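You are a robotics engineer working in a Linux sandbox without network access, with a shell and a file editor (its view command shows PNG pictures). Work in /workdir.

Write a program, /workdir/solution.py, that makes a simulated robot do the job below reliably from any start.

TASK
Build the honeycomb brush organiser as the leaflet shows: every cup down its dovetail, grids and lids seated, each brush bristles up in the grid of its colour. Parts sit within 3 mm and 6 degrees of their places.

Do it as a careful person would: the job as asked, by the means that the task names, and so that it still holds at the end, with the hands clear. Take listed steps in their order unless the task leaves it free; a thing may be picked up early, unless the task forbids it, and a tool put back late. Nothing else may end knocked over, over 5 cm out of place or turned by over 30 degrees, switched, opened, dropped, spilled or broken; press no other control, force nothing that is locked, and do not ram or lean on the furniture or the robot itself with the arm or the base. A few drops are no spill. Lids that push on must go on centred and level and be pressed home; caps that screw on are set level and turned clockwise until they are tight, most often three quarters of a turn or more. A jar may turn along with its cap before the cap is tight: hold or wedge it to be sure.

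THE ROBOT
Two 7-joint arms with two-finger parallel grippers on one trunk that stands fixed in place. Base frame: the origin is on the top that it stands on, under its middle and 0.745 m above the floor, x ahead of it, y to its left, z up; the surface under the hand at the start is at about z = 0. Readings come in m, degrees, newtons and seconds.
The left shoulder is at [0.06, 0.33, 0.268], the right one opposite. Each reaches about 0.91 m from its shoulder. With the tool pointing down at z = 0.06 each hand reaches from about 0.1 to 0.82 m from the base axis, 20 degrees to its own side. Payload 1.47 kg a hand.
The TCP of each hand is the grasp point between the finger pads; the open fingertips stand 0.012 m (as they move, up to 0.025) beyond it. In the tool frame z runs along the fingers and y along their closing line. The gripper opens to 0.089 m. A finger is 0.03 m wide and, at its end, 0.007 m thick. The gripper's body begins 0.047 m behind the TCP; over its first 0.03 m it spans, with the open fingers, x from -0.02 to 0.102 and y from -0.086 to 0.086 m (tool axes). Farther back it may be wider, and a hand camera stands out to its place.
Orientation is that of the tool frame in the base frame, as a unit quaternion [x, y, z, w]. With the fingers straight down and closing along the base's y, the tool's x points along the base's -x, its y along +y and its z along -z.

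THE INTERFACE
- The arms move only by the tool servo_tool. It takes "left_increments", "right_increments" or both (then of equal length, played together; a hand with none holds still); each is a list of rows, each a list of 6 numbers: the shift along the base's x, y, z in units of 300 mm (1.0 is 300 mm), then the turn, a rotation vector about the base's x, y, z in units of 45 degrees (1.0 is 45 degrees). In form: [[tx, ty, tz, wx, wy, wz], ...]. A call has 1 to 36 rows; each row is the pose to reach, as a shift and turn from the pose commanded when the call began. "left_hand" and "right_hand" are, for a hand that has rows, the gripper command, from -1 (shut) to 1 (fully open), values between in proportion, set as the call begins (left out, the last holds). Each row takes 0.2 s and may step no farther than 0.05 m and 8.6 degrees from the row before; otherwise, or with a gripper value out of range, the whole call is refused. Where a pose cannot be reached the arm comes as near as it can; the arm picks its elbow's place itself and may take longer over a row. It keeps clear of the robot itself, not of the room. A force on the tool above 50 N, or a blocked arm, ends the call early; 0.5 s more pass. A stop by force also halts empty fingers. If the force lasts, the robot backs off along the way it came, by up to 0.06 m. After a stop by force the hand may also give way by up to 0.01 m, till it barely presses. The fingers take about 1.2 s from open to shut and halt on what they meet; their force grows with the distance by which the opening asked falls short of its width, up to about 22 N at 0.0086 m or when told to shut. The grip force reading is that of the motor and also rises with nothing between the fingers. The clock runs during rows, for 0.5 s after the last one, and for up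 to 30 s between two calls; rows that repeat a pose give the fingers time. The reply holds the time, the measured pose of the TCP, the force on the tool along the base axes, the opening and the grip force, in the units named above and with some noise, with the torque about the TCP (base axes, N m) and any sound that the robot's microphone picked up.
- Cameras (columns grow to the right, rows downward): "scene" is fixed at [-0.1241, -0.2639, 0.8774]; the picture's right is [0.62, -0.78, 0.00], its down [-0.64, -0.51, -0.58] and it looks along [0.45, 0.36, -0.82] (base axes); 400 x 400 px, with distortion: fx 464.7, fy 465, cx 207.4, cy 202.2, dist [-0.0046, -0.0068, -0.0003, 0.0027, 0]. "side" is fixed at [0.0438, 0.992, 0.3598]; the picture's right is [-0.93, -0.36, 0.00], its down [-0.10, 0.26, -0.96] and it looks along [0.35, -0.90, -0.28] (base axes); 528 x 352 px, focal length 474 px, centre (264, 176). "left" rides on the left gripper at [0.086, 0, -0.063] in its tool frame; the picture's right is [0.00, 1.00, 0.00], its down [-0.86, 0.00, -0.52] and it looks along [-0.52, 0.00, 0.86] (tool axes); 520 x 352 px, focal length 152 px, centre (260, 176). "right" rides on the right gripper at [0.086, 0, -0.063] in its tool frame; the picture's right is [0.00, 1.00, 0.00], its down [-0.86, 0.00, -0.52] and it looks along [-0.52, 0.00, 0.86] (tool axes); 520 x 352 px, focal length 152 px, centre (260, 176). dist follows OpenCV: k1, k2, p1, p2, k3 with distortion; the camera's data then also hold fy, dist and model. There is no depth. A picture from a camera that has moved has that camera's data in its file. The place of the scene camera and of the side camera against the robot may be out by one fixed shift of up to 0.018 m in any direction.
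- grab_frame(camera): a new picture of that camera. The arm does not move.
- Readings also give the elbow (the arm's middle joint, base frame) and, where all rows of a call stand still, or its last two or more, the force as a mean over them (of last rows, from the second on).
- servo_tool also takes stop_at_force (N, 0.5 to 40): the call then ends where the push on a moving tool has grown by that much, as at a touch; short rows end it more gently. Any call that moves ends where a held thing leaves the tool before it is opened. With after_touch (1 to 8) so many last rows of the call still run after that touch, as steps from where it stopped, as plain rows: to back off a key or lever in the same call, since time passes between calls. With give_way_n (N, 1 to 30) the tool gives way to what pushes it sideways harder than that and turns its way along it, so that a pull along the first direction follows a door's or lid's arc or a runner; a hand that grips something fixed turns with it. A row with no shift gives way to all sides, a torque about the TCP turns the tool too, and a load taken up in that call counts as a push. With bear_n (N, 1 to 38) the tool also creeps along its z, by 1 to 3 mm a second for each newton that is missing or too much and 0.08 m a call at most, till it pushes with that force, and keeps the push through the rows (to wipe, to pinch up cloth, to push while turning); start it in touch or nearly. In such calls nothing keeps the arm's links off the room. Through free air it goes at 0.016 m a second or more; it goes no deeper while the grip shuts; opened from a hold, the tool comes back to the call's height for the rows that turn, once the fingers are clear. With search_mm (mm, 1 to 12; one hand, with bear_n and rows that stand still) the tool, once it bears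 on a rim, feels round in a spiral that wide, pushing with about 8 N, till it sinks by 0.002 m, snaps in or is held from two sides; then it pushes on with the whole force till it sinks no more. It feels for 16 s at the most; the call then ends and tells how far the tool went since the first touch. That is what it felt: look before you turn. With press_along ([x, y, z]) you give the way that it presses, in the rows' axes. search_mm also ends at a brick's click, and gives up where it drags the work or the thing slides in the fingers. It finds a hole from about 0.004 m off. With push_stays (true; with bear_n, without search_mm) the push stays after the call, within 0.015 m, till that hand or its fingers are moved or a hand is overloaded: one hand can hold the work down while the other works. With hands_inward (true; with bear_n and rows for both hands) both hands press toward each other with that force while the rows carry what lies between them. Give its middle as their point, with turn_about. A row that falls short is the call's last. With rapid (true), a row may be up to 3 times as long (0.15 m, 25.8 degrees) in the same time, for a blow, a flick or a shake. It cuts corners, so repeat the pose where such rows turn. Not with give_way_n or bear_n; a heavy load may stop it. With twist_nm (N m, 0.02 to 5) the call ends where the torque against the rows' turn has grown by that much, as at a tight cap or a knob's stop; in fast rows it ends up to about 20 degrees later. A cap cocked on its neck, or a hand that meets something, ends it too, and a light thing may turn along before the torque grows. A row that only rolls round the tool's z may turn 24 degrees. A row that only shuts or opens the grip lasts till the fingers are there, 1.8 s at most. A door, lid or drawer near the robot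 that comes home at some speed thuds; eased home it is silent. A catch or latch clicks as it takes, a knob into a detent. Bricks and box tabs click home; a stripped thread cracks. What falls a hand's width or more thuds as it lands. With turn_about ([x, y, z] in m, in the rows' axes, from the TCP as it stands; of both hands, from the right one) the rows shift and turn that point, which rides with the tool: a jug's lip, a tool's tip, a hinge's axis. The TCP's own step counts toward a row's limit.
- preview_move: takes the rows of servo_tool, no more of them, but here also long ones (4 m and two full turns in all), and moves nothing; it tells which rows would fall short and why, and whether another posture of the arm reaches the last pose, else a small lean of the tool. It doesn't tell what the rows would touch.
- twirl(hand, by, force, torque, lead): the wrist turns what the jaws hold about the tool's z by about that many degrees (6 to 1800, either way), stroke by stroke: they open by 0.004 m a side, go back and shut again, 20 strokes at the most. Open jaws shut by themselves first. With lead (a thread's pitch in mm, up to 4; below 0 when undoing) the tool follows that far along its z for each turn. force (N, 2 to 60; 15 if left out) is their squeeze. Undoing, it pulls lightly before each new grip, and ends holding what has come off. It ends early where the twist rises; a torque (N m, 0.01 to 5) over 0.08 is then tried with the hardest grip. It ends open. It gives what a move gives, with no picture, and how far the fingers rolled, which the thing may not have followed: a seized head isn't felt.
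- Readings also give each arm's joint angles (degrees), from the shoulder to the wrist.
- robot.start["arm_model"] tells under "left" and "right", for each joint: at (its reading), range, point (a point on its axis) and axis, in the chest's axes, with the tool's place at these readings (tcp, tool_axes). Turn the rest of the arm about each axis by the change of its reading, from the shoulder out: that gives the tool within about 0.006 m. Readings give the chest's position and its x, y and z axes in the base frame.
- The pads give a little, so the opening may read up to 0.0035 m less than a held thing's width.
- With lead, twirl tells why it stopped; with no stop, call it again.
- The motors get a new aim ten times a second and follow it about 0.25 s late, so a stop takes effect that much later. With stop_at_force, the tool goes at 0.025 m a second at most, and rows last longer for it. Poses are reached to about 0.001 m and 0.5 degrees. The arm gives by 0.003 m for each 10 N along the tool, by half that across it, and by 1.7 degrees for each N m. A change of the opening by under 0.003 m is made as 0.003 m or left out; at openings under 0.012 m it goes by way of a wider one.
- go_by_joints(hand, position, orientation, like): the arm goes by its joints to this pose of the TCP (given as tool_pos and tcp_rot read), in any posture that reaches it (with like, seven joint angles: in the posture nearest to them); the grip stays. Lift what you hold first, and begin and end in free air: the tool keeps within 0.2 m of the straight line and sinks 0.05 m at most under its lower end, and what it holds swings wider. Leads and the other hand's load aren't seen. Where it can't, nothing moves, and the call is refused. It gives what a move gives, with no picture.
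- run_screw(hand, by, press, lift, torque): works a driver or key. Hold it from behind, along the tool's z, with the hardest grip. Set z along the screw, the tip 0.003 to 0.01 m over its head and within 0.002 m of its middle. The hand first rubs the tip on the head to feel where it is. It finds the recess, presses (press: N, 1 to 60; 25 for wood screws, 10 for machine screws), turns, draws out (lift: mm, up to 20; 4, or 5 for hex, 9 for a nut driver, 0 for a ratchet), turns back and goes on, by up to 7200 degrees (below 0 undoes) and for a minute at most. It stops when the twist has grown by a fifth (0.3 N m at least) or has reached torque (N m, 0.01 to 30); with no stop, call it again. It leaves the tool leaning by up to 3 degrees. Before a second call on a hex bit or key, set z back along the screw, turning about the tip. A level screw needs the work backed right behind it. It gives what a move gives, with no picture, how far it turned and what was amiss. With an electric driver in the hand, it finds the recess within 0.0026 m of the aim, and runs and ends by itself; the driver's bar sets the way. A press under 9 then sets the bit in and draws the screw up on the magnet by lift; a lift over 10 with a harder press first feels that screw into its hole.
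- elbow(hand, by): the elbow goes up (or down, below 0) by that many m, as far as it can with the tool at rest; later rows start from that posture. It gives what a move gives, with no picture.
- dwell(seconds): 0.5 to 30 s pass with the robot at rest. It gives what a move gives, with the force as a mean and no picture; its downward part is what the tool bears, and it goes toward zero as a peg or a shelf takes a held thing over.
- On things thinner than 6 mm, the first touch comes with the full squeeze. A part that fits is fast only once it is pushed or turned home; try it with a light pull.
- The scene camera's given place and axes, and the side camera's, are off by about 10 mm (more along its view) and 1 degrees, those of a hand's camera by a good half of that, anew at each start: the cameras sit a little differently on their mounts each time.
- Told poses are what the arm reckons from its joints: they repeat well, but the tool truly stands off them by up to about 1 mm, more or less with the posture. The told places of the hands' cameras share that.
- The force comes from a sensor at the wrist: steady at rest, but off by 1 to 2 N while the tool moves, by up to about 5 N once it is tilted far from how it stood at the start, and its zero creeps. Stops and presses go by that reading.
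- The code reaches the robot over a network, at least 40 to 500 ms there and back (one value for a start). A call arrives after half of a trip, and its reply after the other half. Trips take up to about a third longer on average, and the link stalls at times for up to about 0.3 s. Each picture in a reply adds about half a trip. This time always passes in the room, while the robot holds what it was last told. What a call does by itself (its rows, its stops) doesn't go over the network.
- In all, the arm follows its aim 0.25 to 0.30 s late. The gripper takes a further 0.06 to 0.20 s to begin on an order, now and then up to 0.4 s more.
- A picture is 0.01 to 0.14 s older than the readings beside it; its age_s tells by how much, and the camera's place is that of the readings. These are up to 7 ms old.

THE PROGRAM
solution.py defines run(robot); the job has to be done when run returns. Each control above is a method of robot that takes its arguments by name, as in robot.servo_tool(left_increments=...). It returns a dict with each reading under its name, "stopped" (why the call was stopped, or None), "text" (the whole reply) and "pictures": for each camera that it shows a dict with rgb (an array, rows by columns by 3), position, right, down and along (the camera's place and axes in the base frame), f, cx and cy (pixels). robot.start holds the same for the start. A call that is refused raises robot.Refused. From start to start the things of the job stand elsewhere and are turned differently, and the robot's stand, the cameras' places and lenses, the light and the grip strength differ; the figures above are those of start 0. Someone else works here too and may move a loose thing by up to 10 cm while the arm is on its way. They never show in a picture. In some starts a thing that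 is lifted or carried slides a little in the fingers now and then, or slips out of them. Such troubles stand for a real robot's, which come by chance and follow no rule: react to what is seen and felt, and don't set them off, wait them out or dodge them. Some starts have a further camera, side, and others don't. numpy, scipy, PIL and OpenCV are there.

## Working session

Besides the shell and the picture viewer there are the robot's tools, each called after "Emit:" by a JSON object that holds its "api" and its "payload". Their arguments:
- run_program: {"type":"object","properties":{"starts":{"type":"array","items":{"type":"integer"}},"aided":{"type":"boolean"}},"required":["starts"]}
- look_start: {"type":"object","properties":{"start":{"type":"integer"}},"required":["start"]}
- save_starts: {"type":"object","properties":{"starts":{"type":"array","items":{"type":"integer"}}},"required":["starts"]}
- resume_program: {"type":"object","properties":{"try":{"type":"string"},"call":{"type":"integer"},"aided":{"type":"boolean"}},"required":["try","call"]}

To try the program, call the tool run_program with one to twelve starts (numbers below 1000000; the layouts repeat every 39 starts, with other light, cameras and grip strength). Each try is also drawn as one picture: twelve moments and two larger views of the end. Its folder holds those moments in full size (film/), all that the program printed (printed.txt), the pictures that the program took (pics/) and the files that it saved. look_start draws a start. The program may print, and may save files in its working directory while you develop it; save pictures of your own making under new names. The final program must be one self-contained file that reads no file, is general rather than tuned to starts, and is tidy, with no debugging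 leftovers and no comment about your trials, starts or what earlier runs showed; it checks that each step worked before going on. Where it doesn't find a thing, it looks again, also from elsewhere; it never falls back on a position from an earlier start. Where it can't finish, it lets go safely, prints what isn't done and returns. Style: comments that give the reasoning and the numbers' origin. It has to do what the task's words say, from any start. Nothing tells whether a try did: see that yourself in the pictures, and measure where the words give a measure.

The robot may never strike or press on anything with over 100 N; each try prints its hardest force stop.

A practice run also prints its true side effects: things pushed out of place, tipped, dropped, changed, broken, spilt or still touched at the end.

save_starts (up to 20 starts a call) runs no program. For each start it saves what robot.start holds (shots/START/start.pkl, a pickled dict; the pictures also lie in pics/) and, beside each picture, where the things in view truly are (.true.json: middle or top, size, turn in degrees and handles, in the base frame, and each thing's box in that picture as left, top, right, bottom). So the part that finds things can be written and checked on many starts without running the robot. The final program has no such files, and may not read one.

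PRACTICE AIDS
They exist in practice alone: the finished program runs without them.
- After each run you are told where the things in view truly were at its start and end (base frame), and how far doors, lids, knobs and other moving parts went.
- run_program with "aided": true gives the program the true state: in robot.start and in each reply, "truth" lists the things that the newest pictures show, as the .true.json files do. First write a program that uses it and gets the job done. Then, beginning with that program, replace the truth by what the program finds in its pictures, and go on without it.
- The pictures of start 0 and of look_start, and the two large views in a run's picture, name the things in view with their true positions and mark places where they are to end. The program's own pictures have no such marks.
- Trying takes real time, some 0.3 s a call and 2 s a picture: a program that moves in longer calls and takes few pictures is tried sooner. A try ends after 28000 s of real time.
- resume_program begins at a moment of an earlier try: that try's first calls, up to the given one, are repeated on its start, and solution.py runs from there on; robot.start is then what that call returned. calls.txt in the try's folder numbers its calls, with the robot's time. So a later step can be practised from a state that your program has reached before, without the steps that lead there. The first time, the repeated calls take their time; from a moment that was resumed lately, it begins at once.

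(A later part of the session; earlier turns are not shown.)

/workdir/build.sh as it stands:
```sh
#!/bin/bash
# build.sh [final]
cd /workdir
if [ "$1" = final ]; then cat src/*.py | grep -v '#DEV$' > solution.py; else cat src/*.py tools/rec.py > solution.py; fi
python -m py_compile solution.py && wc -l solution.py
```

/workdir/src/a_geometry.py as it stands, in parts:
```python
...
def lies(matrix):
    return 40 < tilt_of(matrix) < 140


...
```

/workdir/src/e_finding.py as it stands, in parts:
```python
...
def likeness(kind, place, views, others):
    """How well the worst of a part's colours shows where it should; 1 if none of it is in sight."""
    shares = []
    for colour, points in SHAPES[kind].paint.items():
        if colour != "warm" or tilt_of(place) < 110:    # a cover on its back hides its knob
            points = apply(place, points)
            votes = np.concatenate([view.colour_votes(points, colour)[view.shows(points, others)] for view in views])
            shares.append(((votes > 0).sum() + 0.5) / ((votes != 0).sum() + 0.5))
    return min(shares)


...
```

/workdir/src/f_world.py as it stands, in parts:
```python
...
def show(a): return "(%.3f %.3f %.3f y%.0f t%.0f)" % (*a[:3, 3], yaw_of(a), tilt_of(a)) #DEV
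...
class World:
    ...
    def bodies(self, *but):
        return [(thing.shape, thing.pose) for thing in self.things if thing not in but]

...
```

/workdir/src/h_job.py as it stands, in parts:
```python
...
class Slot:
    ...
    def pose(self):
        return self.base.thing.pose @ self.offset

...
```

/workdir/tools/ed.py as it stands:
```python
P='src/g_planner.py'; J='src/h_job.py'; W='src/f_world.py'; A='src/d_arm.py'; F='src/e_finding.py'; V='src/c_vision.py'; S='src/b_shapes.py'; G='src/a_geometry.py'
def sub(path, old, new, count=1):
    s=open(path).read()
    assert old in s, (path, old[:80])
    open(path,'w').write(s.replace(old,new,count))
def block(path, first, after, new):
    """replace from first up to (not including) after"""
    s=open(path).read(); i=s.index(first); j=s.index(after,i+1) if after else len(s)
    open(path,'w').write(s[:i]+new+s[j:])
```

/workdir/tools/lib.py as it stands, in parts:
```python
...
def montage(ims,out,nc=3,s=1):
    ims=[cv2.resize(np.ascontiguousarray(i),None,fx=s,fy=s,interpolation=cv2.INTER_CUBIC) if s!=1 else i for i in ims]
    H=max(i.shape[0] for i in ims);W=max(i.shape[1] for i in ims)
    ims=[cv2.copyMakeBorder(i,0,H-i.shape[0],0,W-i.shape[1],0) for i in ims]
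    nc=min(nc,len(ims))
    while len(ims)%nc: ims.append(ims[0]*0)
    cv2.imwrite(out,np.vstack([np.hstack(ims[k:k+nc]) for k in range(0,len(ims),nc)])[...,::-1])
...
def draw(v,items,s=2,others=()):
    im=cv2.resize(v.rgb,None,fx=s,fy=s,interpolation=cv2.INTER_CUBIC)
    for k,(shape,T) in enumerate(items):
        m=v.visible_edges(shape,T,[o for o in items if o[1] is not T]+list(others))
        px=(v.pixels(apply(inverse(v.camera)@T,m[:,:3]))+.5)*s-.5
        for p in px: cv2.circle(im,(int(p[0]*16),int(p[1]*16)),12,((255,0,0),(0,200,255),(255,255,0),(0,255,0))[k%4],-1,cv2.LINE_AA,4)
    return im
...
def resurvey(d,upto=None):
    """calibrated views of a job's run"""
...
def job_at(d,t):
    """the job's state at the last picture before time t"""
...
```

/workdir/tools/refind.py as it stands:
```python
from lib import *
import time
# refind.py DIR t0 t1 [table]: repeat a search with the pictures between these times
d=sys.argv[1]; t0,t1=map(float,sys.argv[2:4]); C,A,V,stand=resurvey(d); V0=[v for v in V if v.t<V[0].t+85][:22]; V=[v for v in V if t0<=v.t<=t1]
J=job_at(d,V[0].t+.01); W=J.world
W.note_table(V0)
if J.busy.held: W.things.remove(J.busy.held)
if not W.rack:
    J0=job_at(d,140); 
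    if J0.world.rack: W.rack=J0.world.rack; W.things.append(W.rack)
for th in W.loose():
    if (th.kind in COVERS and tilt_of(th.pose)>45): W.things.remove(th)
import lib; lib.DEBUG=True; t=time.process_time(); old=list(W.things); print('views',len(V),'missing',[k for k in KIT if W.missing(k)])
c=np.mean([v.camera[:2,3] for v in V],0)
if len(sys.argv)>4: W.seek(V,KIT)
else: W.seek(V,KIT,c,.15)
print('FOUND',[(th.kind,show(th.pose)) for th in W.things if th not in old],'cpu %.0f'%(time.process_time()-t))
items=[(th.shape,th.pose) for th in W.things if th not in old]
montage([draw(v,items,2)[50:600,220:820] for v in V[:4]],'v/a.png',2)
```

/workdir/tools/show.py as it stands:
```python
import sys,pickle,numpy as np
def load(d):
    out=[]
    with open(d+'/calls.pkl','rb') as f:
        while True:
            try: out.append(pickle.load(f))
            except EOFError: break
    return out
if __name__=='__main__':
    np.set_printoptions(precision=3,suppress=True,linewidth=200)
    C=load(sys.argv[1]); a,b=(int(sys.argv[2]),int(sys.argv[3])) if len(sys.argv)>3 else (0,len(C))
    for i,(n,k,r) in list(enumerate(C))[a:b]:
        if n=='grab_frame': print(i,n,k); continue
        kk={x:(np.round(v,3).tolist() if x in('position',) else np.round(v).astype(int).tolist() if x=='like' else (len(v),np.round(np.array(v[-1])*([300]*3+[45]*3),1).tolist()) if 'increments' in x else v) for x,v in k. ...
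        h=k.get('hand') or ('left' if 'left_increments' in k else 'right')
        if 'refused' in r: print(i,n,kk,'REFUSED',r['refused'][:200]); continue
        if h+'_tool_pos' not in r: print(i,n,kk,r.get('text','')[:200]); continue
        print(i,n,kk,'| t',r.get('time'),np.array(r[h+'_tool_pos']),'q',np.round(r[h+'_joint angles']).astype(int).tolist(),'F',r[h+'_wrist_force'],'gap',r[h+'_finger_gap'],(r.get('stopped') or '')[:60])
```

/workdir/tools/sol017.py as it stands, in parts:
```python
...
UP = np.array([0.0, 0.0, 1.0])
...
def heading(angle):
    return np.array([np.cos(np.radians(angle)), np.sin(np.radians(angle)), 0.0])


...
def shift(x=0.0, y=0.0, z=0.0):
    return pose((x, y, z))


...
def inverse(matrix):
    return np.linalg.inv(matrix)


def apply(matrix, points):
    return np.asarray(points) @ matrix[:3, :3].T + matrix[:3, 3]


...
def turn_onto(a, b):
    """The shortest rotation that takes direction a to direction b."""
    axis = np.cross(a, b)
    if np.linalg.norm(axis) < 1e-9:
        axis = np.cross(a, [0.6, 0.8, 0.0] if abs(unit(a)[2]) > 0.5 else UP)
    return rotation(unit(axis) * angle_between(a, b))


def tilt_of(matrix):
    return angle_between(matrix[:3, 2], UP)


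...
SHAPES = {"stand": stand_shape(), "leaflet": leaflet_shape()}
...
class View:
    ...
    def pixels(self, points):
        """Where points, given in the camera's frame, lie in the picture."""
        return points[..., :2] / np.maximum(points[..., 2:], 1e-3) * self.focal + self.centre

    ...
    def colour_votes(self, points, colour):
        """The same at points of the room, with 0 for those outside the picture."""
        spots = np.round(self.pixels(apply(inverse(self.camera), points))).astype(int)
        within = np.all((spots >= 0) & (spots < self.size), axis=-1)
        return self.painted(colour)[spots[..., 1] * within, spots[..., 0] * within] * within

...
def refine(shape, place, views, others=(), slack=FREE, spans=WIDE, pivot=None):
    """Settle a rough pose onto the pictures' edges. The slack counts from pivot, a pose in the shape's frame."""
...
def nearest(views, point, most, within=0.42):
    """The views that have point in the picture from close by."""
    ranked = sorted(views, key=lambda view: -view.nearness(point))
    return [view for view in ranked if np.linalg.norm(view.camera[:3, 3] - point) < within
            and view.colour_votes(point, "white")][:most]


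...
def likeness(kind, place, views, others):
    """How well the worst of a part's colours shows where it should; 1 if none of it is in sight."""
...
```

```bash
cd /workdir && cat > /tmp/bb.py <<'EOF'
from lib import *
d='runs/024_start17'; C,A,V,stand=resurvey(d); V=[v for v in V if 1260<=v.t<=1324.5]
J=job_at(d,V[0].t+.01); W=J.world
for n,k,r in C:
    if r.get('time',0)>1260 and r.get('time',0)<1325 and 'truth' in r:
        for t in r['truth']:
            if 'black eye' in t['name'] and t['tilt']>40: print(t); 
kind='black brush'
P=pose((0.368,-0.047,0.013),np.eye(3))
# find heading
best=None
for yaw in range(0,360,10):
    Q=pose((0.368,-0.047,0.013),turn_onto(UP,heading(yaw)))
    f=refine(SHAPES[kind],Q,nearest(V,apply(Q,SHAPES[kind].middle),6),W.bodies())
    if not best or f.support>best.support: best=f
print(show(best.pose),best.pose[:3,2],best.support)
vs=nearest(V,apply(best.pose,SHAPES[kind].middle),6)
for s in np.arange(-.02,.021,.004):
    f=refine(SHAPES[kind],best.pose@shift(z=s),vs,W.bodies())
    print('%.3f'%s,show(f.pose),'%.2f'%f.support,'%.2f'%likeness(kind,f.pose,vs,W.bodies()),apply(f.pose,SHAPES[kind].middle))
ims=[]
for v in vs:
    im=draw(v,[(SHAPES[kind],best.pose)],4); c=(v.pixels(apply(inverse(v.camera),apply(best.pose,UP*.11)))*4).astype(int)
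    im0=cv2.resize(v.rgb,None,fx=4,fy=4,interpolation=cv2.INTER_CUBIC)
    y,x=max(0,c[1]-120),max(0,c[0]-150)
    ims+= [im0[y:y+240,x:x+300],im[y:y+240,x:x+300]]
    pts=apply(best.pose,np.outer(np.arange(.10,.145,.003),UP))
    print(v.colour_votes(pts,'copper'),v.colour_votes(pts,'warm'))
montage(ims,'v/a.png',4)
EOF
./py /tmp/bb.py 2>&1 | cut -c1-250 | uniq | tail -30
```

```text
{'name': 'black eye brush', 'centre': [0.326, -0.121, 0.013], 'size': [0.011, 0.011, 0.16], 'yaw': -32.0, 'tilt': 90, 'foot_top_z': [0.007, 0.02]}
(0.366 -0.051 0.014 y-0 t90) [-0.503 -0.864  0.004] 0.816901259107803
-0.020 (0.376 -0.034 0.013 y1 t89) 0.73 0.03 [ 0.335 -0.104  0.014]
-0.016 (0.374 -0.037 0.013 y1 t89) 0.75 0.03 [ 0.333 -0.107  0.014]
-0.012 (0.372 -0.041 0.013 y1 t89) 0.76 0.14 [ 0.331 -0.111  0.014]
-0.008 (0.369 -0.047 0.013 y1 t89) 0.79 0.08 [ 0.328 -0.116  0.014]
-0.004 (0.366 -0.051 0.014 y-0 t90) 0.82 0.19 [ 0.325 -0.121  0.014]
0.000 (0.366 -0.051 0.014 y-0 t90) 0.82 0.19 [ 0.325 -0.121  0.014]
0.004 (0.364 -0.055 0.014 y-0 t90) 0.82 0.14 [ 0.323 -0.125  0.014]
0.008 (0.363 -0.057 0.014 y-0 t90) 0.80 0.19 [ 0.322 -0.127  0.014]
0.012 (0.360 -0.061 0.014 y-0 t90) 0.75 0.08 [ 0.32  -0.131  0.014]
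0.016 (0.358 -0.064 0.014 y-0 t90) 0.74 0.24 [ 0.318 -0.134  0.014]
0.020 (0.357 -0.068 0.014 y-0 t90) 0.71 0.19 [ 0.316 -0.138  0.014]
[-1 -1 -1 -1 -1 -1 -1  1  1  1  1 -1 -1  1 -1] [-1 -1 -1 -1  1  1  1  1  1  1  1  1  1  1  1]
[-1 -1 -1 -1 -1 -1 -1 -1 -1 -1 -1 -1 -1 -1 -1] [-1 -1 -1 -1  1 -1  1  1  1  1  1  1  1  1  1]
[-1 -1 -1 -1 -1 -1 -1 -1 -1 -1 -1 -1 -1 -1 -1] [-1 -1 -1  1 -1 -1 -1 -1 -1 -1 -1 -1  1  1  1]
[-1 -1 -1 -1 -1 -1 -1  1 -1 -1 -1 -1 -1  1 -1] [-1 -1 -1 -1 -1  1  1  1  1  1  1  1  1  1  1]
[-1 -1 -1 -1 -1 -1 -1 -1 -1 -1 -1 -1 -1 -1 -1] [-1 -1 -1 -1  1  1  1 -1 -1  1  1 -1  1  1  1]
[-1 -1 -1 -1 -1 -1  1 -1 -1 -1 -1 -1 -1  1 -1] [-1 -1 -1 -1  1  1  1  1  1  1  1  1  1  1  1]
```

View /workdir/v/a.png

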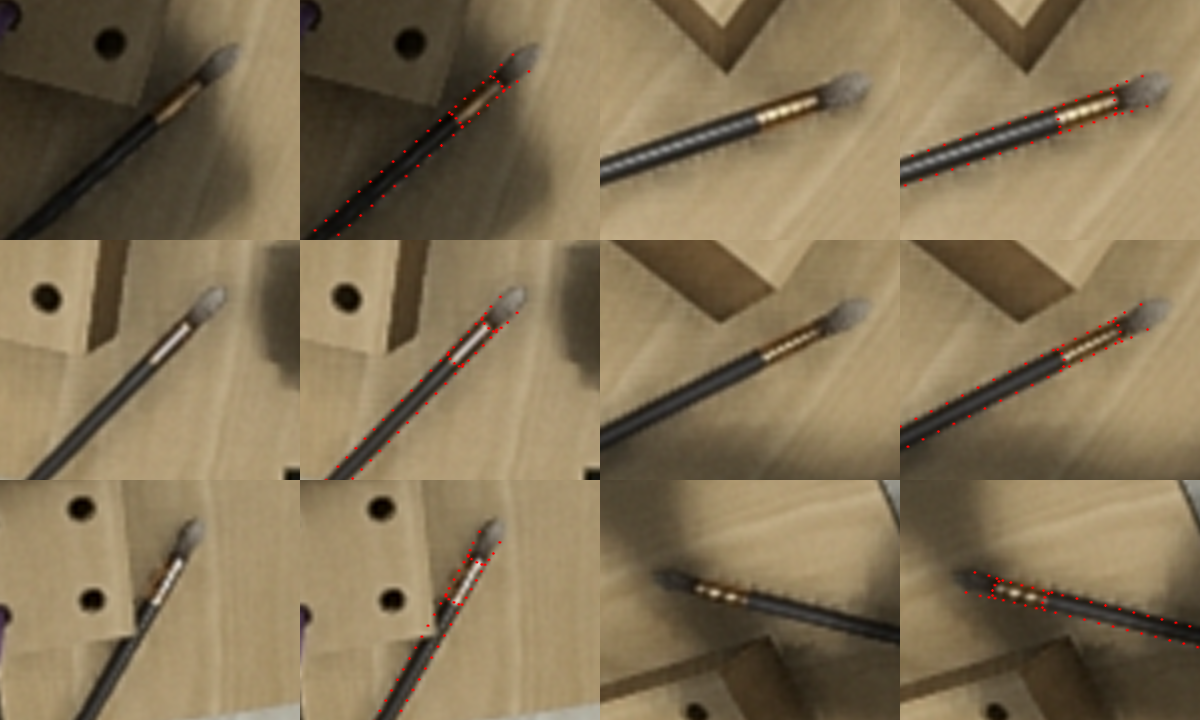

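```bash
cd /workdir && ./py - <<'EOF'
from ed import *
sub(F,'''        if colour != "warm" or tilt_of(place) < 110:    # a cover on its back hides its knob
''','''        if colour != "warm" or tilt_of(place) < 110:    # a cover on its back hides its knob
            colour = "warm" if colour == "copper" and lies(place) else colour   # seen square on, a ferrule glints
''')
EOF
grep -n "def lies" -A3 src/*.py; (./py tools/refind.py runs/024_start17 1260 1324.5 table > /tmp/d1.txt 2>&1 & ./py tools/refind.py runs/024_start8 1330 1392.5 table > /tmp/d2.txt 2>&1; wait); cut -c1-400 /tmp/d1.txt /tmp/d2.txt
```

```text
src/a_geometry.py:97:def lies(matrix):
src/a_geometry.py-98-    return 40 < tilt_of(matrix) < 140
src/a_geometry.py-99-
src/a_geometry.py-100-
views 14 missing ['black brush', 'purple brush']
black brush False 0.36 0.14 54 (0.163 0.714 0.013 y0 t3) | 0.28 0.05 98 (0.574 0.287 0.011 y0 t10)X | 0.28 0.04 156 (0.532 0.287 0.006 y-2 t3) | 0.20 0.05 86 (0.417 -0.163 0.006 y1 t2) | 0.20 0.05 86 (0.417 -0.187 0.008 y-1 t3)
purple brush False 0.29 0.06 104 (0.405 -0.142 0.010 y0 t2)
black brush True 0.79 0.68 211 (0.368 -0.047 0.013 y-2 t89) | 0.73 0.03 202 (0.378 -0.030 0.013 y10 t89) | 0.71 0.03 215 (0.275 -0.207 0.016 y1 t91) | 0.68 0.09 194 (0.384 -0.020 0.013 y-3 t89) | 0.63 0.03 188 (0.392 -0.006 0.015 y4 t90)
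purple brush True 0.75 0.89 138 (0.392 -0.174 0.042 y-0 t46) | 0.68 0.68 131 (0.389 -0.180 0.035 y-0 t46) | 0.46 0.04 103 (0.385 -0.197 0.012 y-1 t42) | 0.46 0.88 157 (0.380 -0.183 0.053 y-2 t54) | 0.41 0.26 142 (0.384 -0.192 0.042 y-1 t59)
FOUND [('black brush', '(0.368 -0.048 0.013 y-2 t89)'), ('purple brush', '(0.393 -0.174 0.042 y-0 t46)')] cpu 165
views 17 missing ['black brush', 'purple brush', 'lid']
black brush False 0.29 0.04 152 (0.365 0.142 0.007 y-0 t1) | 0.25 0.31 102 (0.427 -0.126 0.005 y-1 t3) | 0.16 0.05 86 (0.389 0.707 0.008 y-0 t1) | 0.15 0.07 81 (0.446 0.706 0.013 y1 t4) | 0.15 0.06 94 (0.452 0.705 0.006 y0 t2)
lid False 0.43 0.56 60 (0.385 0.058 0.011 y87 t7)X | 0.20 0.34 208 (0.422 -0.082 0.001 y156 t16) | 0.18 0.51 242 (0.222 -0.125 0.013 y-2 t17) | 0.17 0.53 201 (0.223 -0.224 0.008 y-9 t16) | 0.16 0.51 238 (0.223 -0.129 0.001 y63 t13)
black brush True 0.83 0.85 168 (0.387 0.037 0.004 y1 t86) | 0.82 0.76 171 (0.384 0.034 0.004 y1 t86) | 0.82 0.76 171 (0.384 0.034 0.004 y1 t86) | 0.79 0.35 164 (0.397 0.046 0.002 y3 t86) | 0.29 0.04 152 (0.365 0.142 0.007 y-0 t1)
purple brush True 0.38 0.12 118 (0.429 0.079 0.041 y0 t10)X | 0.37 0.03 177 (0.377 0.127 0.055 y-0 t34)X | 0.35 0.36 144 (0.435 0.116 0.053 y1 t24) | 0.34 0.03 160 (0.386 0.075 0.041 y0 t13)X | 0.33 0.24 159 (0.420 0.046 0.064 y0 t39)
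lid True 0.70 1.00 114 (0.360 -0.106 0.033 y-80 t142) | 0.61 0.90 106 (0.357 -0.113 0.035 y-45 t158) | 0.54 0.97 104 (0.366 -0.111 0.030 y-130 t143) | 0.51 1.00 43 (0.086 0.278 0.036 y-85 t138) | 0.49 0.33 50 (0.390 0.047 0.002 y137 t49)X
FOUND [('black brush', '(0.387 0.037 0.004 y1 t86)'), ('lid', '(0.360 -0.106 0.033 y-80 t141)')] cpu 95
```

```bash
cd /workdir && ./build.sh
```

```text
2568 solution.py
```

Emit:
{"api": "run_program", "payload": {"starts": [15,18,19,20]}}

```text
start 15: the program ran to its end; ended at 796 s after 537 calls; force stops 0; side effects: none; picture: runs/025_start15/film.png
truly, at the start (base frame, m): honeycomb stand middle [0.314, 0.197, 0.036], turned -177.0 degrees; tall hexagon cup middle [0.238, 0.345, 0.051], turned -44.0 degrees; black brush grid middle [0.385, 0.0, 0.022], turned -90.0 degrees; black eye brush middle [0.365, -0.066, 0.088], turned -90.0 degrees; black eye brush middle [0.408, -0.111, 0.088], turned -90.0 degrees; black eye brush middle [0.365, -0.156, 0.088], turned -90.0 degrees; tall hexagon cup middle [0.404, 0.332, 0.051], turned 84.0 degrees; purple brush grid middle [0.317, -0.025, 0.022], turned -90.0 degrees; purple cheek brush middle [0.408, -0.066, 0.088], turned -90.0 degrees; purple cheek brush middle [0.365, -0.111, 0.088], turned -90.0 degrees; purple cheek brush middle [0.408, -0.156, 0.088], turned -90.0 degrees; medium hexagon cup middle [0.226, 0.473, 0.043], turned 156.0 degrees; hexagon lid middle [0.25, 0.005, 0.022], turned -90.0 degrees; medium hexagon cup middle [0.371, 0.469, 0.043], turned 175.0 degrees; hexagon lid middle [0.25, -0.075, 0.022], turned -90.0 degrees; low hexagon cup middle [0.271, 0.555, 0.032], turned -5.0 degrees
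truly, at the end (base frame, m): honeycomb stand middle [0.314, 0.197, 0.036], turned -177.0 degrees; tall hexagon cup middle [0.341, 0.156, 0.058], turned -57.0 degrees; black brush grid middle [0.367, 0.201, 0.109], turned -117.0 degrees; black eye brush middle [0.367, 0.188, 0.096], turned -44.0 degrees; black eye brush middle [0.354, 0.207, 0.096], turned -56.0 degrees; black eye brush middle [0.377, 0.208, 0.096], turned -131.0 degrees; tall hexagon cup middle [0.364, 0.2, 0.058], turned 3.0 degrees; purple brush grid middle [0.344, 0.154, 0.109], turned -116.0 degrees; purple cheek brush middle [0.354, 0.162, 0.096], turned 169.0 degrees; purple cheek brush middle [0.332, 0.159, 0.096], turned -72.0 degrees; purple cheek brush middle [0.344, 0.141, 0.096], turned -41.0 degrees; medium hexagon cup middle [0.337, 0.242, 0.047], turned 63.0 degrees; hexagon lid middle [0.286, 0.243, 0.065], turned -57.0 degrees; medium hexagon cup middle [0.292, 0.153, 0.047], turned -117.0 degrees; hexagon lid middle [0.262, 0.195, 0.065], turned -57.0 degrees; low hexagon cup middle [0.288, 0.24, 0.036], turned 122.0 degrees
y-62 t165) [6, -62, 0, 164, 13, 70, 120] 1
780 travel left (0.371 0.241 0.228 y-142 t165) [9, -20, 0, 136, 11, 75, 42] 1
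783 travel left (0.368 0.150 0.228 y138 t165) [32, -9, 0, 125, -3, 79, -9] 1
785 travel left (0.278 0.138 0.228 y58 t165) [52, -32, 0, 146, -15, 72, -65] 1
788 hub 0.83 358 d(-0.3 0.2 0.0|-0.0 -0.0 -0.2)
788 seated? purple brush 0.63 114 d(-0.2 -0.0 1.4|0.0 0.3 0.0) home 0.61 d(0.2 0.0 0.0|-0.1 -0.3 0.0)
788 seated? purple brush 0.62 94 d(0.8 2.3 1.8|1.6 -0.2 -0.1) home 0.55 d(0.8 1.8 0.0|0.7 -0.1 0.0)
788 seated? purple brush 0.68 107 d(0.5 1.3 1.9|0.5 0.5 -0.0) home 0.63 d(0.5 0.8 0.0|-0.4 0.3 0.0)
788 seated? black brush 0.65 103 d(-0.7 0.6 1.5|-0.5 -0.5 0.2) home 0.61 d(-0.6 0.5 0.0|-0.3 -0.7 -0.0)
788 seated? black brush 0.66 127 d(0.3 0.3 2.3|-0.5 -0.5 0.0) home 0.61 d(-0.1 0.6 0.0|0.0 0.0 -0.0)
788 seated? black brush 0.42 116 d(1.3 0.4 0.1|-0.0 1.9 0.2) home 0.54 d(-1.8 1.0 0.0|0.5 -0.3 -0.0)
788 seated? purple grid 0.75 293 d(0.9 0.6 0.1|1.0 0.6 1.7) home 0.74 d(0.8 0.7 0.0|0.0 0.0 1.3)
788 seated? black grid 0.71 290 d(-0.7 0.7 -0.4|0.9 0.9 -0.5) home 0.70 d(-0.7 0.6 -0.0|0.0 0.0 -0.3)
788 seated? lid 0.77 237 d(-1.2 0.1 -0.5|-0.3 -0.7 0.6) home 0.75 d(-1.1 0.0 -0.0|0.0 -0.0 0.5)
788 seated? lid 0.74 234 d(1.1 -0.3 -0.2|-0.0 0.3 0.8) home 0.73 d(1.2 -0.3 -0.0|0.0 0.0 0.6)
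788 seated? lid 0.78 213 d(0.2 0.7 -0.5|-0.5 -0.7 0.7) home 0.76 d(0.3 0.6 -0.0|-0.0 -0.0 0.4)
788 seated? lid 0.79 219 d(0.1 0.8 -0.7|-0.8 -0.6 0.1) home 0.76 d(0.2 0.6 -0.0|-0.0 -0.0 0.1)
788 seated? low 0.69 75 d(-0.3 0.9 0.1|0.6 0.9 -0.5) home 0.70 d(0.0 1.7 -0.0|-0.0 0.0 -0.4)
788 rail after [2, 0, -4, 1, -4, 0] mouth 0
788 seated? low 0.68 59 d(0.6 0.6 -0.3|0.7 0.0 -1.2) home 0.70 d(0.1 1.1 0.0|0.0 0.0 -0.7)
788 rail after [2, 0, -2, -5, -3, 0] mouth 0
788 seated? medium 0.74 102 d(0.4 0.6 1.7|1.0 -0.8 0.3) home 0.65 d(0.4 0.4 0.0|-0.0 0.0 0.2)
788 rail after [0, 0, -3, -3, -4, 0] mouth 0
788 seated? medium 0.68 101 d(0.4 -0.2 1.1|-0.2 0.4 1.2) home 0.66 d(0.2 -0.3 -0.0|0.0 -0.0 0.7)
788 rail after [0, 0, -1, -4, -5, 0] mouth 0
788 seated? tall 0.75 137 d(0.3 0.3 0.7|0.1 -1.0 -0.3) home 0.69 d(0.1 -0.2 -0.0|-0.0 -0.0 0.1)
788 rail after [1, 0, -5, -1, -3, 0] mouth 0
788 seated? tall 0.77 129 d(-0.8 0.3 1.3|-0.1 1.0 0.6) home 0.70 d(-0.5 0.2 0.0|-0.0 -0.0 0.2)
788 rail after [1, 0, -4, -4, -2, 0] mouth 0
788 travel left (0.205 0.777 0.300 y-146 t180) [-72, -2, 0, 107, 0, 75, 0] 2
Done: all 18 parts are in their places.
calls 537 sim 796.2 real 929 cpu 72

start 18: the program ran to its end; ended at 928 s after 565 calls; force stops 0; side effects: none; picture: runs/025_start18/film.png
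truly, at the start (base frame, m): honeycomb stand middle [0.376, 0.187, 0.036], turned -85.0 degrees; tall hexagon cup middle [0.204, 0.348, 0.046], turned -40.0 degrees; black brush grid middle [0.401, 0.029, 0.022], turned 17.0 degrees; black eye brush middle [0.365, -0.062, 0.088], turned -94.0 degrees; black eye brush middle [0.405, -0.11, 0.088], turned -94.0 degrees; black eye brush middle [0.359, -0.152, 0.088], turned -94.0 degrees; tall hexagon cup middle [0.342, 0.382, 0.054], turned -145.0 degrees; purple brush grid middle [0.32, -0.018, 0.022], turned -94.0 degrees; purple cheek brush middle [0.408, -0.065, 0.088], turned -94.0 degrees; purple cheek brush middle [0.362, -0.107, 0.088], turned -94.0 degrees; purple cheek brush middle [0.402, -0.155, 0.088], turned -94.0 degrees; medium hexagon cup middle [0.243, 0.458, 0.043], turned -9.0 degrees; hexagon lid middle [0.245, 0.032, 0.022], turned 161.0 degrees; medium hexagon cup middle [0.373, 0.484, 0.043], turned 178.0 degrees; hexagon lid middle [0.25, -0.063, 0.022], turned -94.0 degrees; low hexagon cup middle [0.27, 0.565, 0.032], turned -2.0 degrees
truly, at the end (base frame, m): honeycomb stand middle [0.376, 0.187, 0.036], turned -85.0 degrees; tall hexagon cup middle [0.42, 0.166, 0.058], turned -25.0 degrees; black brush grid middle [0.418, 0.217, 0.109], turned 35.0 degrees; black eye brush middle [0.426, 0.206, 0.096], turned -73.0 degrees; black eye brush middle [0.406, 0.215, 0.096], turned -47.0 degrees; black eye brush middle [0.423, 0.228, 0.096], turned -57.0 degrees; tall hexagon cup middle [0.417, 0.215, 0.058], turned 35.0 degrees; purple brush grid middle [0.422, 0.164, 0.109], turned -85.0 degrees; purple cheek brush middle [0.428, 0.175, 0.096], turned -73.0 degrees; purple cheek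 brush middle [0.431, 0.153, 0.096], turned -1.0 degrees; purple cheek brush middle [0.41, 0.163, 0.096], turned 33.0 degrees; medium hexagon cup middle [0.372, 0.237, 0.047], turned 94.0 degrees; hexagon lid middle [0.333, 0.156, 0.065], turned -144.0 degrees; medium hexagon cup middle [0.38, 0.138, 0.047], turned -85.0 degrees; hexagon lid middle [0.379, 0.135, 0.087], turned -85.0 degrees; low hexagon cup middle [0.331, 0.207, 0.036], turned 157.0 degrees
3, 60, -123] 1
912 travel left (0.376 0.116 0.228 y91 t165) [41, -9, 0, 126, -12, 74, -44] 1
915 travel left (0.429 0.233 0.228 y-139 t165) [8, -9, 0, 126, 12, 74, 44] 1
919 travel left (0.398 0.254 0.228 y-109 t165) [4, -21, 0, 138, 16, 68, 68] 1
921 hub 0.82 359 d(0.3 0.1 -0.0|-0.0 -0.0 -0.0)
921 seated? purple brush 0.67 105 d(-0.6 0.6 1.3|1.1 0.1 -0.0) home 0.65 d(-0.4 0.1 0.0|0.7 -0.1 -0.0)
921 seated? purple brush 0.67 103 d(-0.5 -0.3 1.5|0.6 0.0 -0.2) home 0.63 d(-0.5 -0.6 0.0|0.3 0.2 -0.0)
921 seated? purple brush 0.72 98 d(0.1 0.0 1.4|0.8 -0.6 0.0) home 0.71 d(-0.0 -0.4 0.0|0.1 -0.3 0.0)
921 seated? black brush 0.71 88 d(-0.1 1.6 1.8|1.1 -0.8 0.0) home 0.66 d(-0.5 0.4 0.0|-0.0 -0.2 -0.0)
921 seated? black brush 0.70 78 d(-0.8 -0.7 1.3|-0.2 -0.3 0.0) home 0.66 d(-0.7 -0.4 0.0|0.2 -0.5 -0.0)
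921 seated? black brush 0.71 76 d(-0.6 0.2 0.8|-1.7 -0.8 0.3) home 0.67 d(-0.7 0.6 0.0|-0.9 -0.6 0.0)
921 seated? purple grid 0.76 272 d(-0.8 -0.7 -0.4|0.4 -0.9 -0.1) home 0.74 d(-0.8 -0.7 -0.0|0.0 -0.0 -0.1)
921 seated? black grid 0.73 280 d(-0.4 -0.3 -0.8|-1.4 1.3 0.1) home 0.71 d(-0.4 -0.4 -0.0|-0.0 0.0 -0.0)
921 seated? lid 0.81 255 d(0.7 0.1 -0.9|0.6 -0.6 -0.5) home 0.76 d(0.9 0.1 -0.0|0.0 -0.0 -0.3)
921 seated? lid 0.76 217 d(-0.5 0.2 -0.7|0.8 0.4 0.1) home 0.74 d(-0.6 0.2 -0.0|0.0 0.0 -0.0)
921 seated? lid 0.72 223 d(0.0 -0.5 -0.5|2.0 -0.3 1.2) home 0.70 d(-0.0 -0.3 -0.0|0.0 -0.0 0.4)
921 seated? lid 0.72 232 d(-0.2 -1.3 -0.9|0.4 -1.0 0.6) home 0.68 d(0.0 -1.3 -0.0|-0.0 -0.0 0.1)
921 seated? low 0.71 69 d(0.1 0.0 0.2|-0.3 0.1 1.0) home 0.72 d(-0.0 0.1 0.0|0.0 0.0 1.1)
921 rail after [2, 0, -4, -5, -4, 0] mouth 0
921 seated? low 0.64 100 d(-0.3 -1.8 1.9|0.0 0.1 1.0) home 0.69 d(-0.2 -2.0 0.0|0.0 0.0 0.8)
921 rail after [2, 0, -2, -3, -4, 0] mouth 0
921 seated? medium 0.77 143 d(1.3 0.4 1.9|0.6 -0.2 -0.6) home 0.62 d(0.9 0.3 0.0|-0.0 -0.0 -0.9)
921 rail after [1, 0, -2, -1, 2, 0] mouth 0
921 seated? medium 0.68 87 d(-0.7 0.5 1.0|-0.5 0.1 0.5) home 0.67 d(-0.2 0.9 0.0|0.0 0.0 0.3)
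921 rail after [1, 0, -2, -3, -1, 0] mouth 0
921 seated? tall 0.74 145 d(0.2 -0.9 0.0|-0.1 -1.0 -0.1) home 0.70 d(-0.3 -0.7 0.0|-0.0 -0.0 -0.6)
921 rail after [0, 0, 1, -3, -1, 0] mouth 0
921 seated? tall 0.72 111 d(-0.8 -0.3 -0.1|-1.0 0.2 -0.4) home 0.70 d(-0.5 0.3 -0.0|-0.0 0.0 -0.5)
921 rail after [0, 0, -2, -1, -1, 0] mouth 0
921 travel left (0.205 0.777 0.300 y-146 t180) [-72, -2, 0, 107, 0, 75, 0] 1
Done: all 18 parts are in their places.
calls 565 sim 928.1 real 1001 cpu 76

start 19: the program ran to its end; ended at 888 s after 615 calls; force stops 0; side effects: none; picture: runs/025_start19/film.png
truly, at the start (base frame, m): honeycomb stand middle [0.3, 0.2, 0.036], turned -90.0 degrees; tall hexagon cup middle [0.259, 0.34, 0.051], turned -118.0 degrees; black brush grid middle [0.331, 0.053, 0.019], turned 19.0 degrees; black eye brush middle [0.365, -0.066, 0.088], turned -90.0 degrees; black eye brush middle [0.408, -0.111, 0.088], turned -90.0 degrees; black eye brush middle [0.365, -0.156, 0.088], turned -90.0 degrees; tall hexagon cup middle [0.427, 0.392, 0.054], turned -109.0 degrees; purple brush grid middle [0.317, -0.025, 0.022], turned -90.0 degrees; purple cheek brush middle [0.408, -0.066, 0.088], turned -90.0 degrees; purple cheek brush middle [0.365, -0.111, 0.088], turned -90.0 degrees; purple cheek brush middle [0.408, -0.156, 0.088], turned -90.0 degrees; medium hexagon cup middle [0.205, 0.477, 0.039], turned 14.0 degrees; hexagon lid middle [0.203, 0.01, 0.019], turned 92.0 degrees; medium hexagon cup middle [0.351, 0.577, 0.043], turned 5.0 degrees; hexagon lid middle [0.222, -0.087, 0.022], turned -78.0 degrees; low hexagon cup middle [0.273, 0.578, 0.032], turned 86.0 degrees
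truly, at the end (base frame, m): honeycomb stand middle [0.3, 0.2, 0.036], turned -90.0 degrees; tall hexagon cup middle [0.344, 0.225, 0.058], turned 31.0 degrees; black brush grid middle [0.346, 0.227, 0.109], turned 33.0 degrees; black eye brush middle [0.352, 0.216, 0.096], turned -14.0 degrees; black eye brush middle [0.352, 0.239, 0.096], turned -96.0 degrees; black eye brush middle [0.332, 0.226, 0.096], turned -45.0 degrees; tall hexagon cup middle [0.343, 0.175, 0.058], turned -29.0 degrees; purple brush grid middle [0.346, 0.174, 0.109], turned -87.0 degrees; purple cheek brush middle [0.333, 0.173, 0.096], turned -59.0 degrees; purple cheek brush middle [0.352, 0.187, 0.096], turned 45.0 degrees; purple cheek brush middle [0.353, 0.164, 0.096], turned -11.0 degrees; medium hexagon cup middle [0.3, 0.15, 0.047], turned -89.0 degrees; hexagon lid middle [0.301, 0.253, 0.087], turned 150.0 degrees; medium hexagon cup middle [0.301, 0.249, 0.047], turned 89.0 degrees; hexagon lid middle [0.255, 0.226, 0.065], turned -29.0 degrees; low hexagon cup middle [0.256, 0.175, 0.036], turned -150.0 degrees
y7 t165) [52, -66, 0, 165, -13, 73, -118] 1
874 travel left (0.296 0.130 0.228 y87 t165) [48, -23, 0, 138, -11, 75, -42] 1
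877 travel left (0.369 0.184 0.228 y167 t165) [24, -12, 0, 128, 3, 79, 9] 1
879 travel left (0.328 0.265 0.228 y-113 t165) [2, -36, 0, 148, 15, 73, 64] 1
881 hub 0.71 389 d(-0.0 -0.0 0.0|0.0 -0.0 0.2)
881 seated? purple brush 0.60 106 d(0.2 0.3 0.9|1.3 0.1 -0.3) home 0.57 d(-0.0 -0.5 0.0|0.3 0.4 0.0)
881 seated? purple brush 0.61 100 d(-0.9 0.6 1.9|-0.4 0.8 -0.4) home 0.59 d(-0.5 0.5 0.0|-0.4 -0.2 -0.0)
881 seated? purple brush 0.60 105 d(0.9 1.2 1.9|-0.4 1.4 -0.0) home 0.60 d(1.1 1.6 0.0|0.2 0.2 -0.0)
881 seated? black brush 0.59 77 d(-0.7 0.1 2.0|0.9 -1.3 -0.0) home 0.56 d(-1.5 -0.3 0.0|0.8 -0.2 -0.0)
881 seated? black brush 0.63 83 d(0.4 1.0 2.0|-0.7 -0.4 -0.0) home 0.57 d(0.0 1.1 0.0|-0.6 -0.1 -0.0)
881 seated? black brush 0.50 93 d(-0.9 0.9 0.5|-0.9 0.9 0.0) home 0.54 d(-0.4 0.8 0.0|0.1 -0.7 0.0)
881 seated? purple grid 0.72 298 d(0.7 -0.1 -0.2|-0.4 0.8 1.6) home 0.72 d(0.6 -0.1 -0.0|-0.0 0.0 1.2)
881 seated? black grid 0.67 279 d(1.1 0.2 -0.7|1.7 0.1 1.7) home 0.65 d(1.1 0.3 -0.0|0.0 -0.0 1.2)
881 seated? lid 0.71 247 d(0.9 0.1 -0.2|0.3 0.1 -0.3) home 0.71 d(0.8 0.1 -0.0|0.0 -0.0 -0.2)
881 seated? lid 0.69 242 d(0.8 -0.7 0.0|1.4 -0.9 0.7) home 0.69 d(0.9 -0.6 -0.0|0.0 -0.0 0.5)
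881 seated? lid 0.70 230 d(-1.2 0.3 0.1|1.1 -2.0 0.0) home 0.68 d(-1.0 0.5 0.0|0.0 -0.0 -0.0)
881 seated? lid 0.71 227 d(2.0 1.2 -0.1|0.1 -1.4 0.6) home 0.70 d(1.9 1.2 -0.0|0.0 -0.0 0.5)
881 seated? low 0.67 71 d(0.1 -0.1 0.7|0.7 -0.5 -0.3) home 0.72 d(-0.6 -0.1 0.0|-0.0 0.0 -0.3)
881 rail after [4, 0, -2, 1, -3, 0] mouth 0
881 seated? low 0.55 79 d(-0.5 -0.9 0.8|1.7 0.0 0.3) home 0.61 d(0.5 0.0 0.0|0.0 0.0 0.3)
881 rail after [3, 0, -1, -3, -5, 0] mouth 0
881 seated? medium 0.72 119 d(0.9 -0.0 1.8|0.5 -0.0 -1.2) home 0.64 d(0.1 -0.3 0.0|-0.0 0.0 -0.9)
881 rail after [2, 0, 0, 0, 0, 0] mouth 0
881 seated? medium 0.71 147 d(0.0 -0.3 2.3|-0.5 -0.0 0.8) home 0.65 d(-0.2 0.2 0.0|-0.0 -0.0 0.1)
881 rail after [1, 0, 0, -3, -1, 0] mouth 0
881 seated? tall 0.67 143 d(0.1 0.1 0.1|-0.0 0.3 1.0) home 0.67 d(0.2 0.3 0.0|-0.0 -0.0 1.0)
881 rail after [0, 0, -3, 1, 1, 0] mouth 0
881 seated? tall 0.72 137 d(-0.5 -0.2 1.6|-0.2 0.4 0.1) home 0.67 d(-0.5 -0.1 0.0|-0.0 0.0 -0.1)
881 rail after [1, 0, -4, 0, -3, 0] mouth 0
881 travel left (0.205 0.777 0.300 y-146 t180) [-72, -2, 0, 107, 0, 75, 0] 1
Done: all 18 parts are in their places.
calls 614 sim 887.7 real 1039 cpu 93

start 20: the program ran to its end; ended at 820 s after 534 calls; force stops 0; side effects: none; picture: runs/025_start20/film.png
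truly, at the start (base frame, m): honeycomb stand middle [0.286, 0.197, 0.036], turned 73.0 degrees; tall hexagon cup middle [0.27, 0.377, 0.054], turned 124.0 degrees; black brush grid middle [0.402, -0.004, 0.022], turned -65.0 degrees; black eye brush middle [0.359, -0.074, 0.088], turned -91.0 degrees; black eye brush middle [0.401, -0.12, 0.088], turned -91.0 degrees; black eye brush middle [0.356, -0.164, 0.088], turned -91.0 degrees; tall hexagon cup middle [0.398, 0.377, 0.054], turned 158.0 degrees; purple brush grid middle [0.312, -0.032, 0.022], turned -91.0 degrees; purple cheek brush middle [0.402, -0.075, 0.088], turned -91.0 degrees; purple cheek brush middle [0.358, -0.119, 0.088], turned -91.0 degrees; purple cheek brush middle [0.399, -0.165, 0.088], turned -91.0 degrees; medium hexagon cup middle [0.292, 0.481, 0.043], turned -7.0 degrees; hexagon lid middle [0.245, 0.0, 0.022], turned -91.0 degrees; medium hexagon cup middle [0.398, 0.467, 0.043], turned 173.0 degrees; hexagon lid middle [0.243, -0.08, 0.022], turned -91.0 degrees; low hexagon cup middle [0.303, 0.558, 0.032], turned -7.0 degrees
truly, at the end (base frame, m): honeycomb stand middle [0.286, 0.197, 0.036], turned 73.0 degrees; tall hexagon cup middle [0.334, 0.209, 0.058], turned 15.0 degrees; black brush grid middle [0.337, 0.21, 0.109], turned -105.0 degrees; black eye brush middle [0.339, 0.198, 0.096], turned -150.0 degrees; black eye brush middle [0.323, 0.213, 0.096], turned -60.0 degrees; black eye brush middle [0.346, 0.219, 0.096], turned -75.0 degrees; tall hexagon cup middle [0.319, 0.16, 0.058], turned -48.0 degrees; purple brush grid middle [0.322, 0.159, 0.109], turned -107.0 degrees; purple cheek brush middle [0.331, 0.167, 0.096], turned -74.0 degrees; purple cheek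 brush middle [0.309, 0.162, 0.096], turned -63.0 degrees; purple cheek brush middle [0.325, 0.145, 0.096], turned 129.0 degrees; medium hexagon cup middle [0.272, 0.15, 0.047], turned -107.0 degrees; hexagon lid middle [0.249, 0.236, 0.065], turned -46.0 degrees; medium hexagon cup middle [0.3, 0.245, 0.047], turned 74.0 degrees; hexagon lid middle [0.235, 0.185, 0.065], turned -47.0 degrees; low hexagon cup middle [0.237, 0.186, 0.036], turned -167.0 degrees
) [60, -52, 0, 158, -16, 74, -86] 1
806 travel left (0.279 0.127 0.228 y84 t165) [51, -25, 0, 140, -11, 76, -41] 1
808 travel left (0.354 0.178 0.228 y164 t165) [26, -14, 0, 130, 3, 79, 9] 1
810 travel left (0.316 0.261 0.228 y-116 t165) [3, -38, 0, 150, 14, 74, 63] 1
812 hub 0.80 346 d(-0.3 0.2 0.0|-0.0 -0.0 0.1)
812 seated? purple brush 0.67 117 d(-0.1 0.4 1.5|0.3 0.2 -0.2) home 0.63 d(0.0 0.2 0.0|-0.1 -0.1 0.0)
812 seated? purple brush 0.63 101 d(-1.2 -0.5 1.6|-0.2 1.2 -0.5) home 0.64 d(-0.4 -0.3 0.0|0.1 0.2 0.0)
812 seated? purple brush 0.70 129 d(0.9 -0.0 1.7|2.2 1.2 -0.0) home 0.62 d(1.5 -0.8 0.0|0.9 0.4 -0.0)
812 seated? black brush 0.68 98 d(0.5 0.7 1.8|0.2 0.2 0.1) home 0.64 d(0.2 0.4 0.0|-0.1 0.3 0.0)
812 seated? black brush 0.67 107 d(0.0 0.3 2.0|-0.5 0.9 0.0) home 0.60 d(0.2 0.5 0.0|-0.3 0.4 -0.0)
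812 seated? black brush 0.60 103 d(0.1 1.8 2.0|0.1 0.2 -0.2) home 0.58 d(-0.2 0.3 0.0|-0.8 0.3 -0.0)
812 seated? purple grid 0.72 291 d(0.5 0.0 -0.4|0.3 0.8 -0.6) home 0.72 d(0.5 0.1 -0.0|0.0 0.0 -0.6)
812 seated? black grid 0.69 297 d(-0.3 0.7 -0.8|1.6 0.6 0.3) home 0.67 d(-0.3 0.6 -0.0|-0.0 0.0 0.3)
812 seated? lid 0.76 232 d(0.3 0.1 -0.3|0.2 0.1 -0.4) home 0.76 d(0.4 0.0 -0.0|0.0 -0.0 -0.2)
812 seated? lid 0.72 226 d(0.9 -0.7 -0.2|-0.1 -0.2 -0.4) home 0.71 d(0.8 -0.6 -0.0|-0.0 -0.0 -0.2)
812 seated? lid 0.76 215 d(0.0 -0.2 -0.2|0.8 -1.2 0.2) home 0.75 d(0.1 -0.2 -0.0|0.0 -0.0 0.0)
812 seated? lid 0.75 208 d(0.4 0.4 -0.2|-0.2 -0.2 0.8) home 0.75 d(0.4 0.2 -0.0|-0.0 -0.0 0.4)
812 seated? low 0.74 69 d(-0.1 0.2 -0.3|0.8 0.9 0.7) home 0.74 d(0.2 -0.1 -0.0|0.0 0.0 0.3)
812 rail after [2, 0, -2, -1, -3, 0] mouth 0
812 seated? low 0.72 60 d(-0.5 0.3 0.1|0.8 -0.2 -0.4) home 0.75 d(-0.2 0.1 -0.0|0.0 -0.0 0.1)
812 rail after [1, 0, -1, -2, -2, 0] mouth 0
812 seated? medium 0.77 129 d(-0.1 1.0 2.1|0.3 -0.0 0.2) home 0.69 d(0.2 -0.2 0.0|0.0 -0.0 1.0)
812 rail after [1, 0, -3, -2, 0, 0] mouth 0
812 seated? medium 0.69 141 d(-0.1 -0.1 2.1|-0.3 0.3 0.0) home 0.64 d(-0.2 0.1 0.0|-0.0 -0.0 -0.0)
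812 rail after [0, 0, -6, -5, -2, 0] mouth 0
812 seated? tall 0.73 156 d(-0.5 0.3 1.1|0.1 -0.2 1.6) home 0.72 d(-0.7 0.6 0.0|-0.0 -0.0 0.9)
812 rail after [0, 0, -2, 0, -2, 0] mouth 0
812 seated? tall 0.76 146 d(-0.9 -0.3 1.1|-0.1 0.1 -1.2) home 0.73 d(-0.9 -0.3 0.0|0.0 0.0 -1.0)
812 rail after [3, 0, -3, 2, -4, 0] mouth 0
812 travel left (0.205 0.777 0.300 y-146 t180) [-72, -2, 0, 107, 0, 75, 0] 1
Done: all 18 parts are in their places.
calls 534 sim 819.8 real 951 cpu 80
```

```bash
cd /workdir; for s in 15 18 19 20; do echo == $s; grep -E "Setback|slipped|SHOVE|put down|STOP|REFUSED|CRASH|SOUND|slid$" runs/025_start$s/printed.txt | cut -c1-200; done; ls runs/025_start15
```

```text
== 15
478 slid
== 18
177 slid
Setback: the part or its place has shifted.
   STOP 143 go_by_joints stopped (left hand): the held thing left the tool; the commanded pose is now the measured one
   SOUND 143 heard: thud
Setback: the left arm was stopped in its swing.
The part has slipped out of the fingers.
   STOP 332 go_by_joints stopped (left hand): the held thing left the tool; the commanded pose is now the measured one
   SOUND 332 heard: thud
Setback: the left arm was stopped in its swing.
The part has slipped out of the fingers.
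620 slid
== 19
Setback: the tall is not where it was.
   REFUSED go_by_joints it found no way there; nothing moved
618 slid
== 20
calls.pkl
calls.txt
film
film.png
pics
printed.txt
solution.py
```

View /workdir/runs/025_start19/film.png

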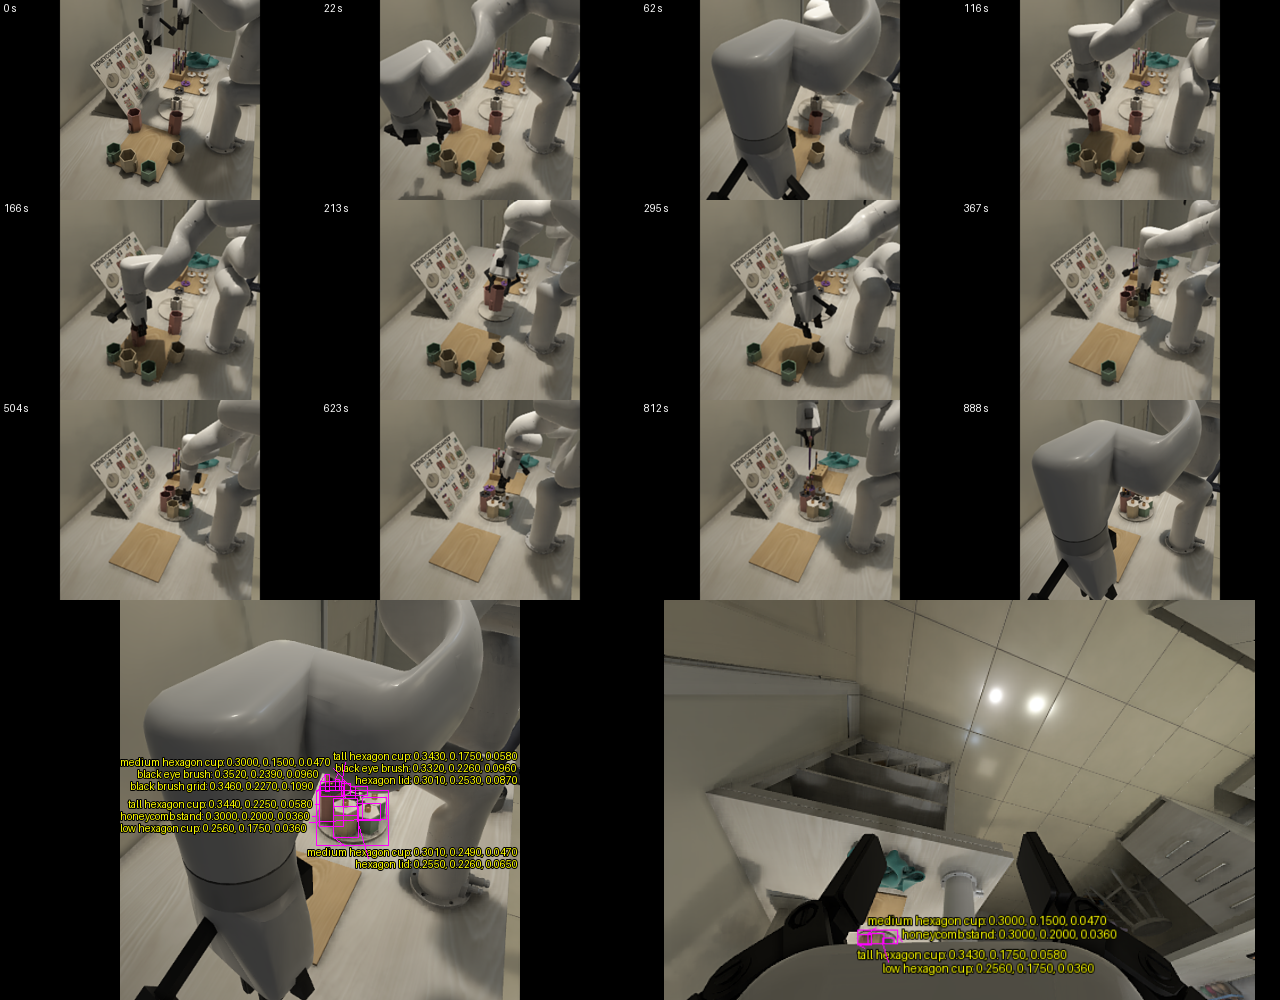

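Emit:
{"api": "look_start", "payload": {"start": 15}}

```text
time: 0.0
left_tool_pos: [0.3584, 0.1586, 0.3162]
left_tcp_rot: [0.0, 1.0, 0.0, 0.001]
left_wrist_force: [0.0, 0.0, 0.0]
left_wrist_torque: [0.0, 0.0, 0.0]
left_finger_gap: 0.0888
left_gripper_force: 0.2
left_joint angles: [53.6, -28.2, -18.6, 127.5, -8.9, 79.5, -141.3]
left_elbow: [0.0178, 0.4162, 0.5502]
right_tool_pos: [0.3542, -0.1669, 0.3545]
right_tcp_rot: [0.0, 1.0, 0.0, 0.0]
right_wrist_force: [0.0, 0.0, 0.0]
right_wrist_torque: [0.0, 0.0, 0.0]
right_finger_gap: 0.0888
right_gripper_force: 0.1
right_joint angles: [63.3, -30.9, -25.0, 121.6, -12.5, 87.0, -137.7]
right_elbow: [0.031, -0.438, 0.544]
chest position: [-0.0, -0.0, 0.268]
chest axes: [[1.0, 0.0, 0.0], [0.0, 1.0, 0.0], [0.0, 0.0, 1.0]]
pictures: runs/026_start15/pics/000_scene.png, runs/026_start15/pics/000_right.png, runs/026_start15/pics/000_left.png, runs/026_start15/pics/000_side.png
```

```bash
cd /workdir && ./py - <<'EOF'
from lib import *
ims=[cv2.imread(f'runs/026_start15/pics/000_{c}.png')[...,::-1] for c in ('scene','left')]
montage(ims,'v/a.png',2,1.5)
print([i.shape for i in ims])
EOF
```

```text
[(400, 400, 3), (352, 520, 3)]
```

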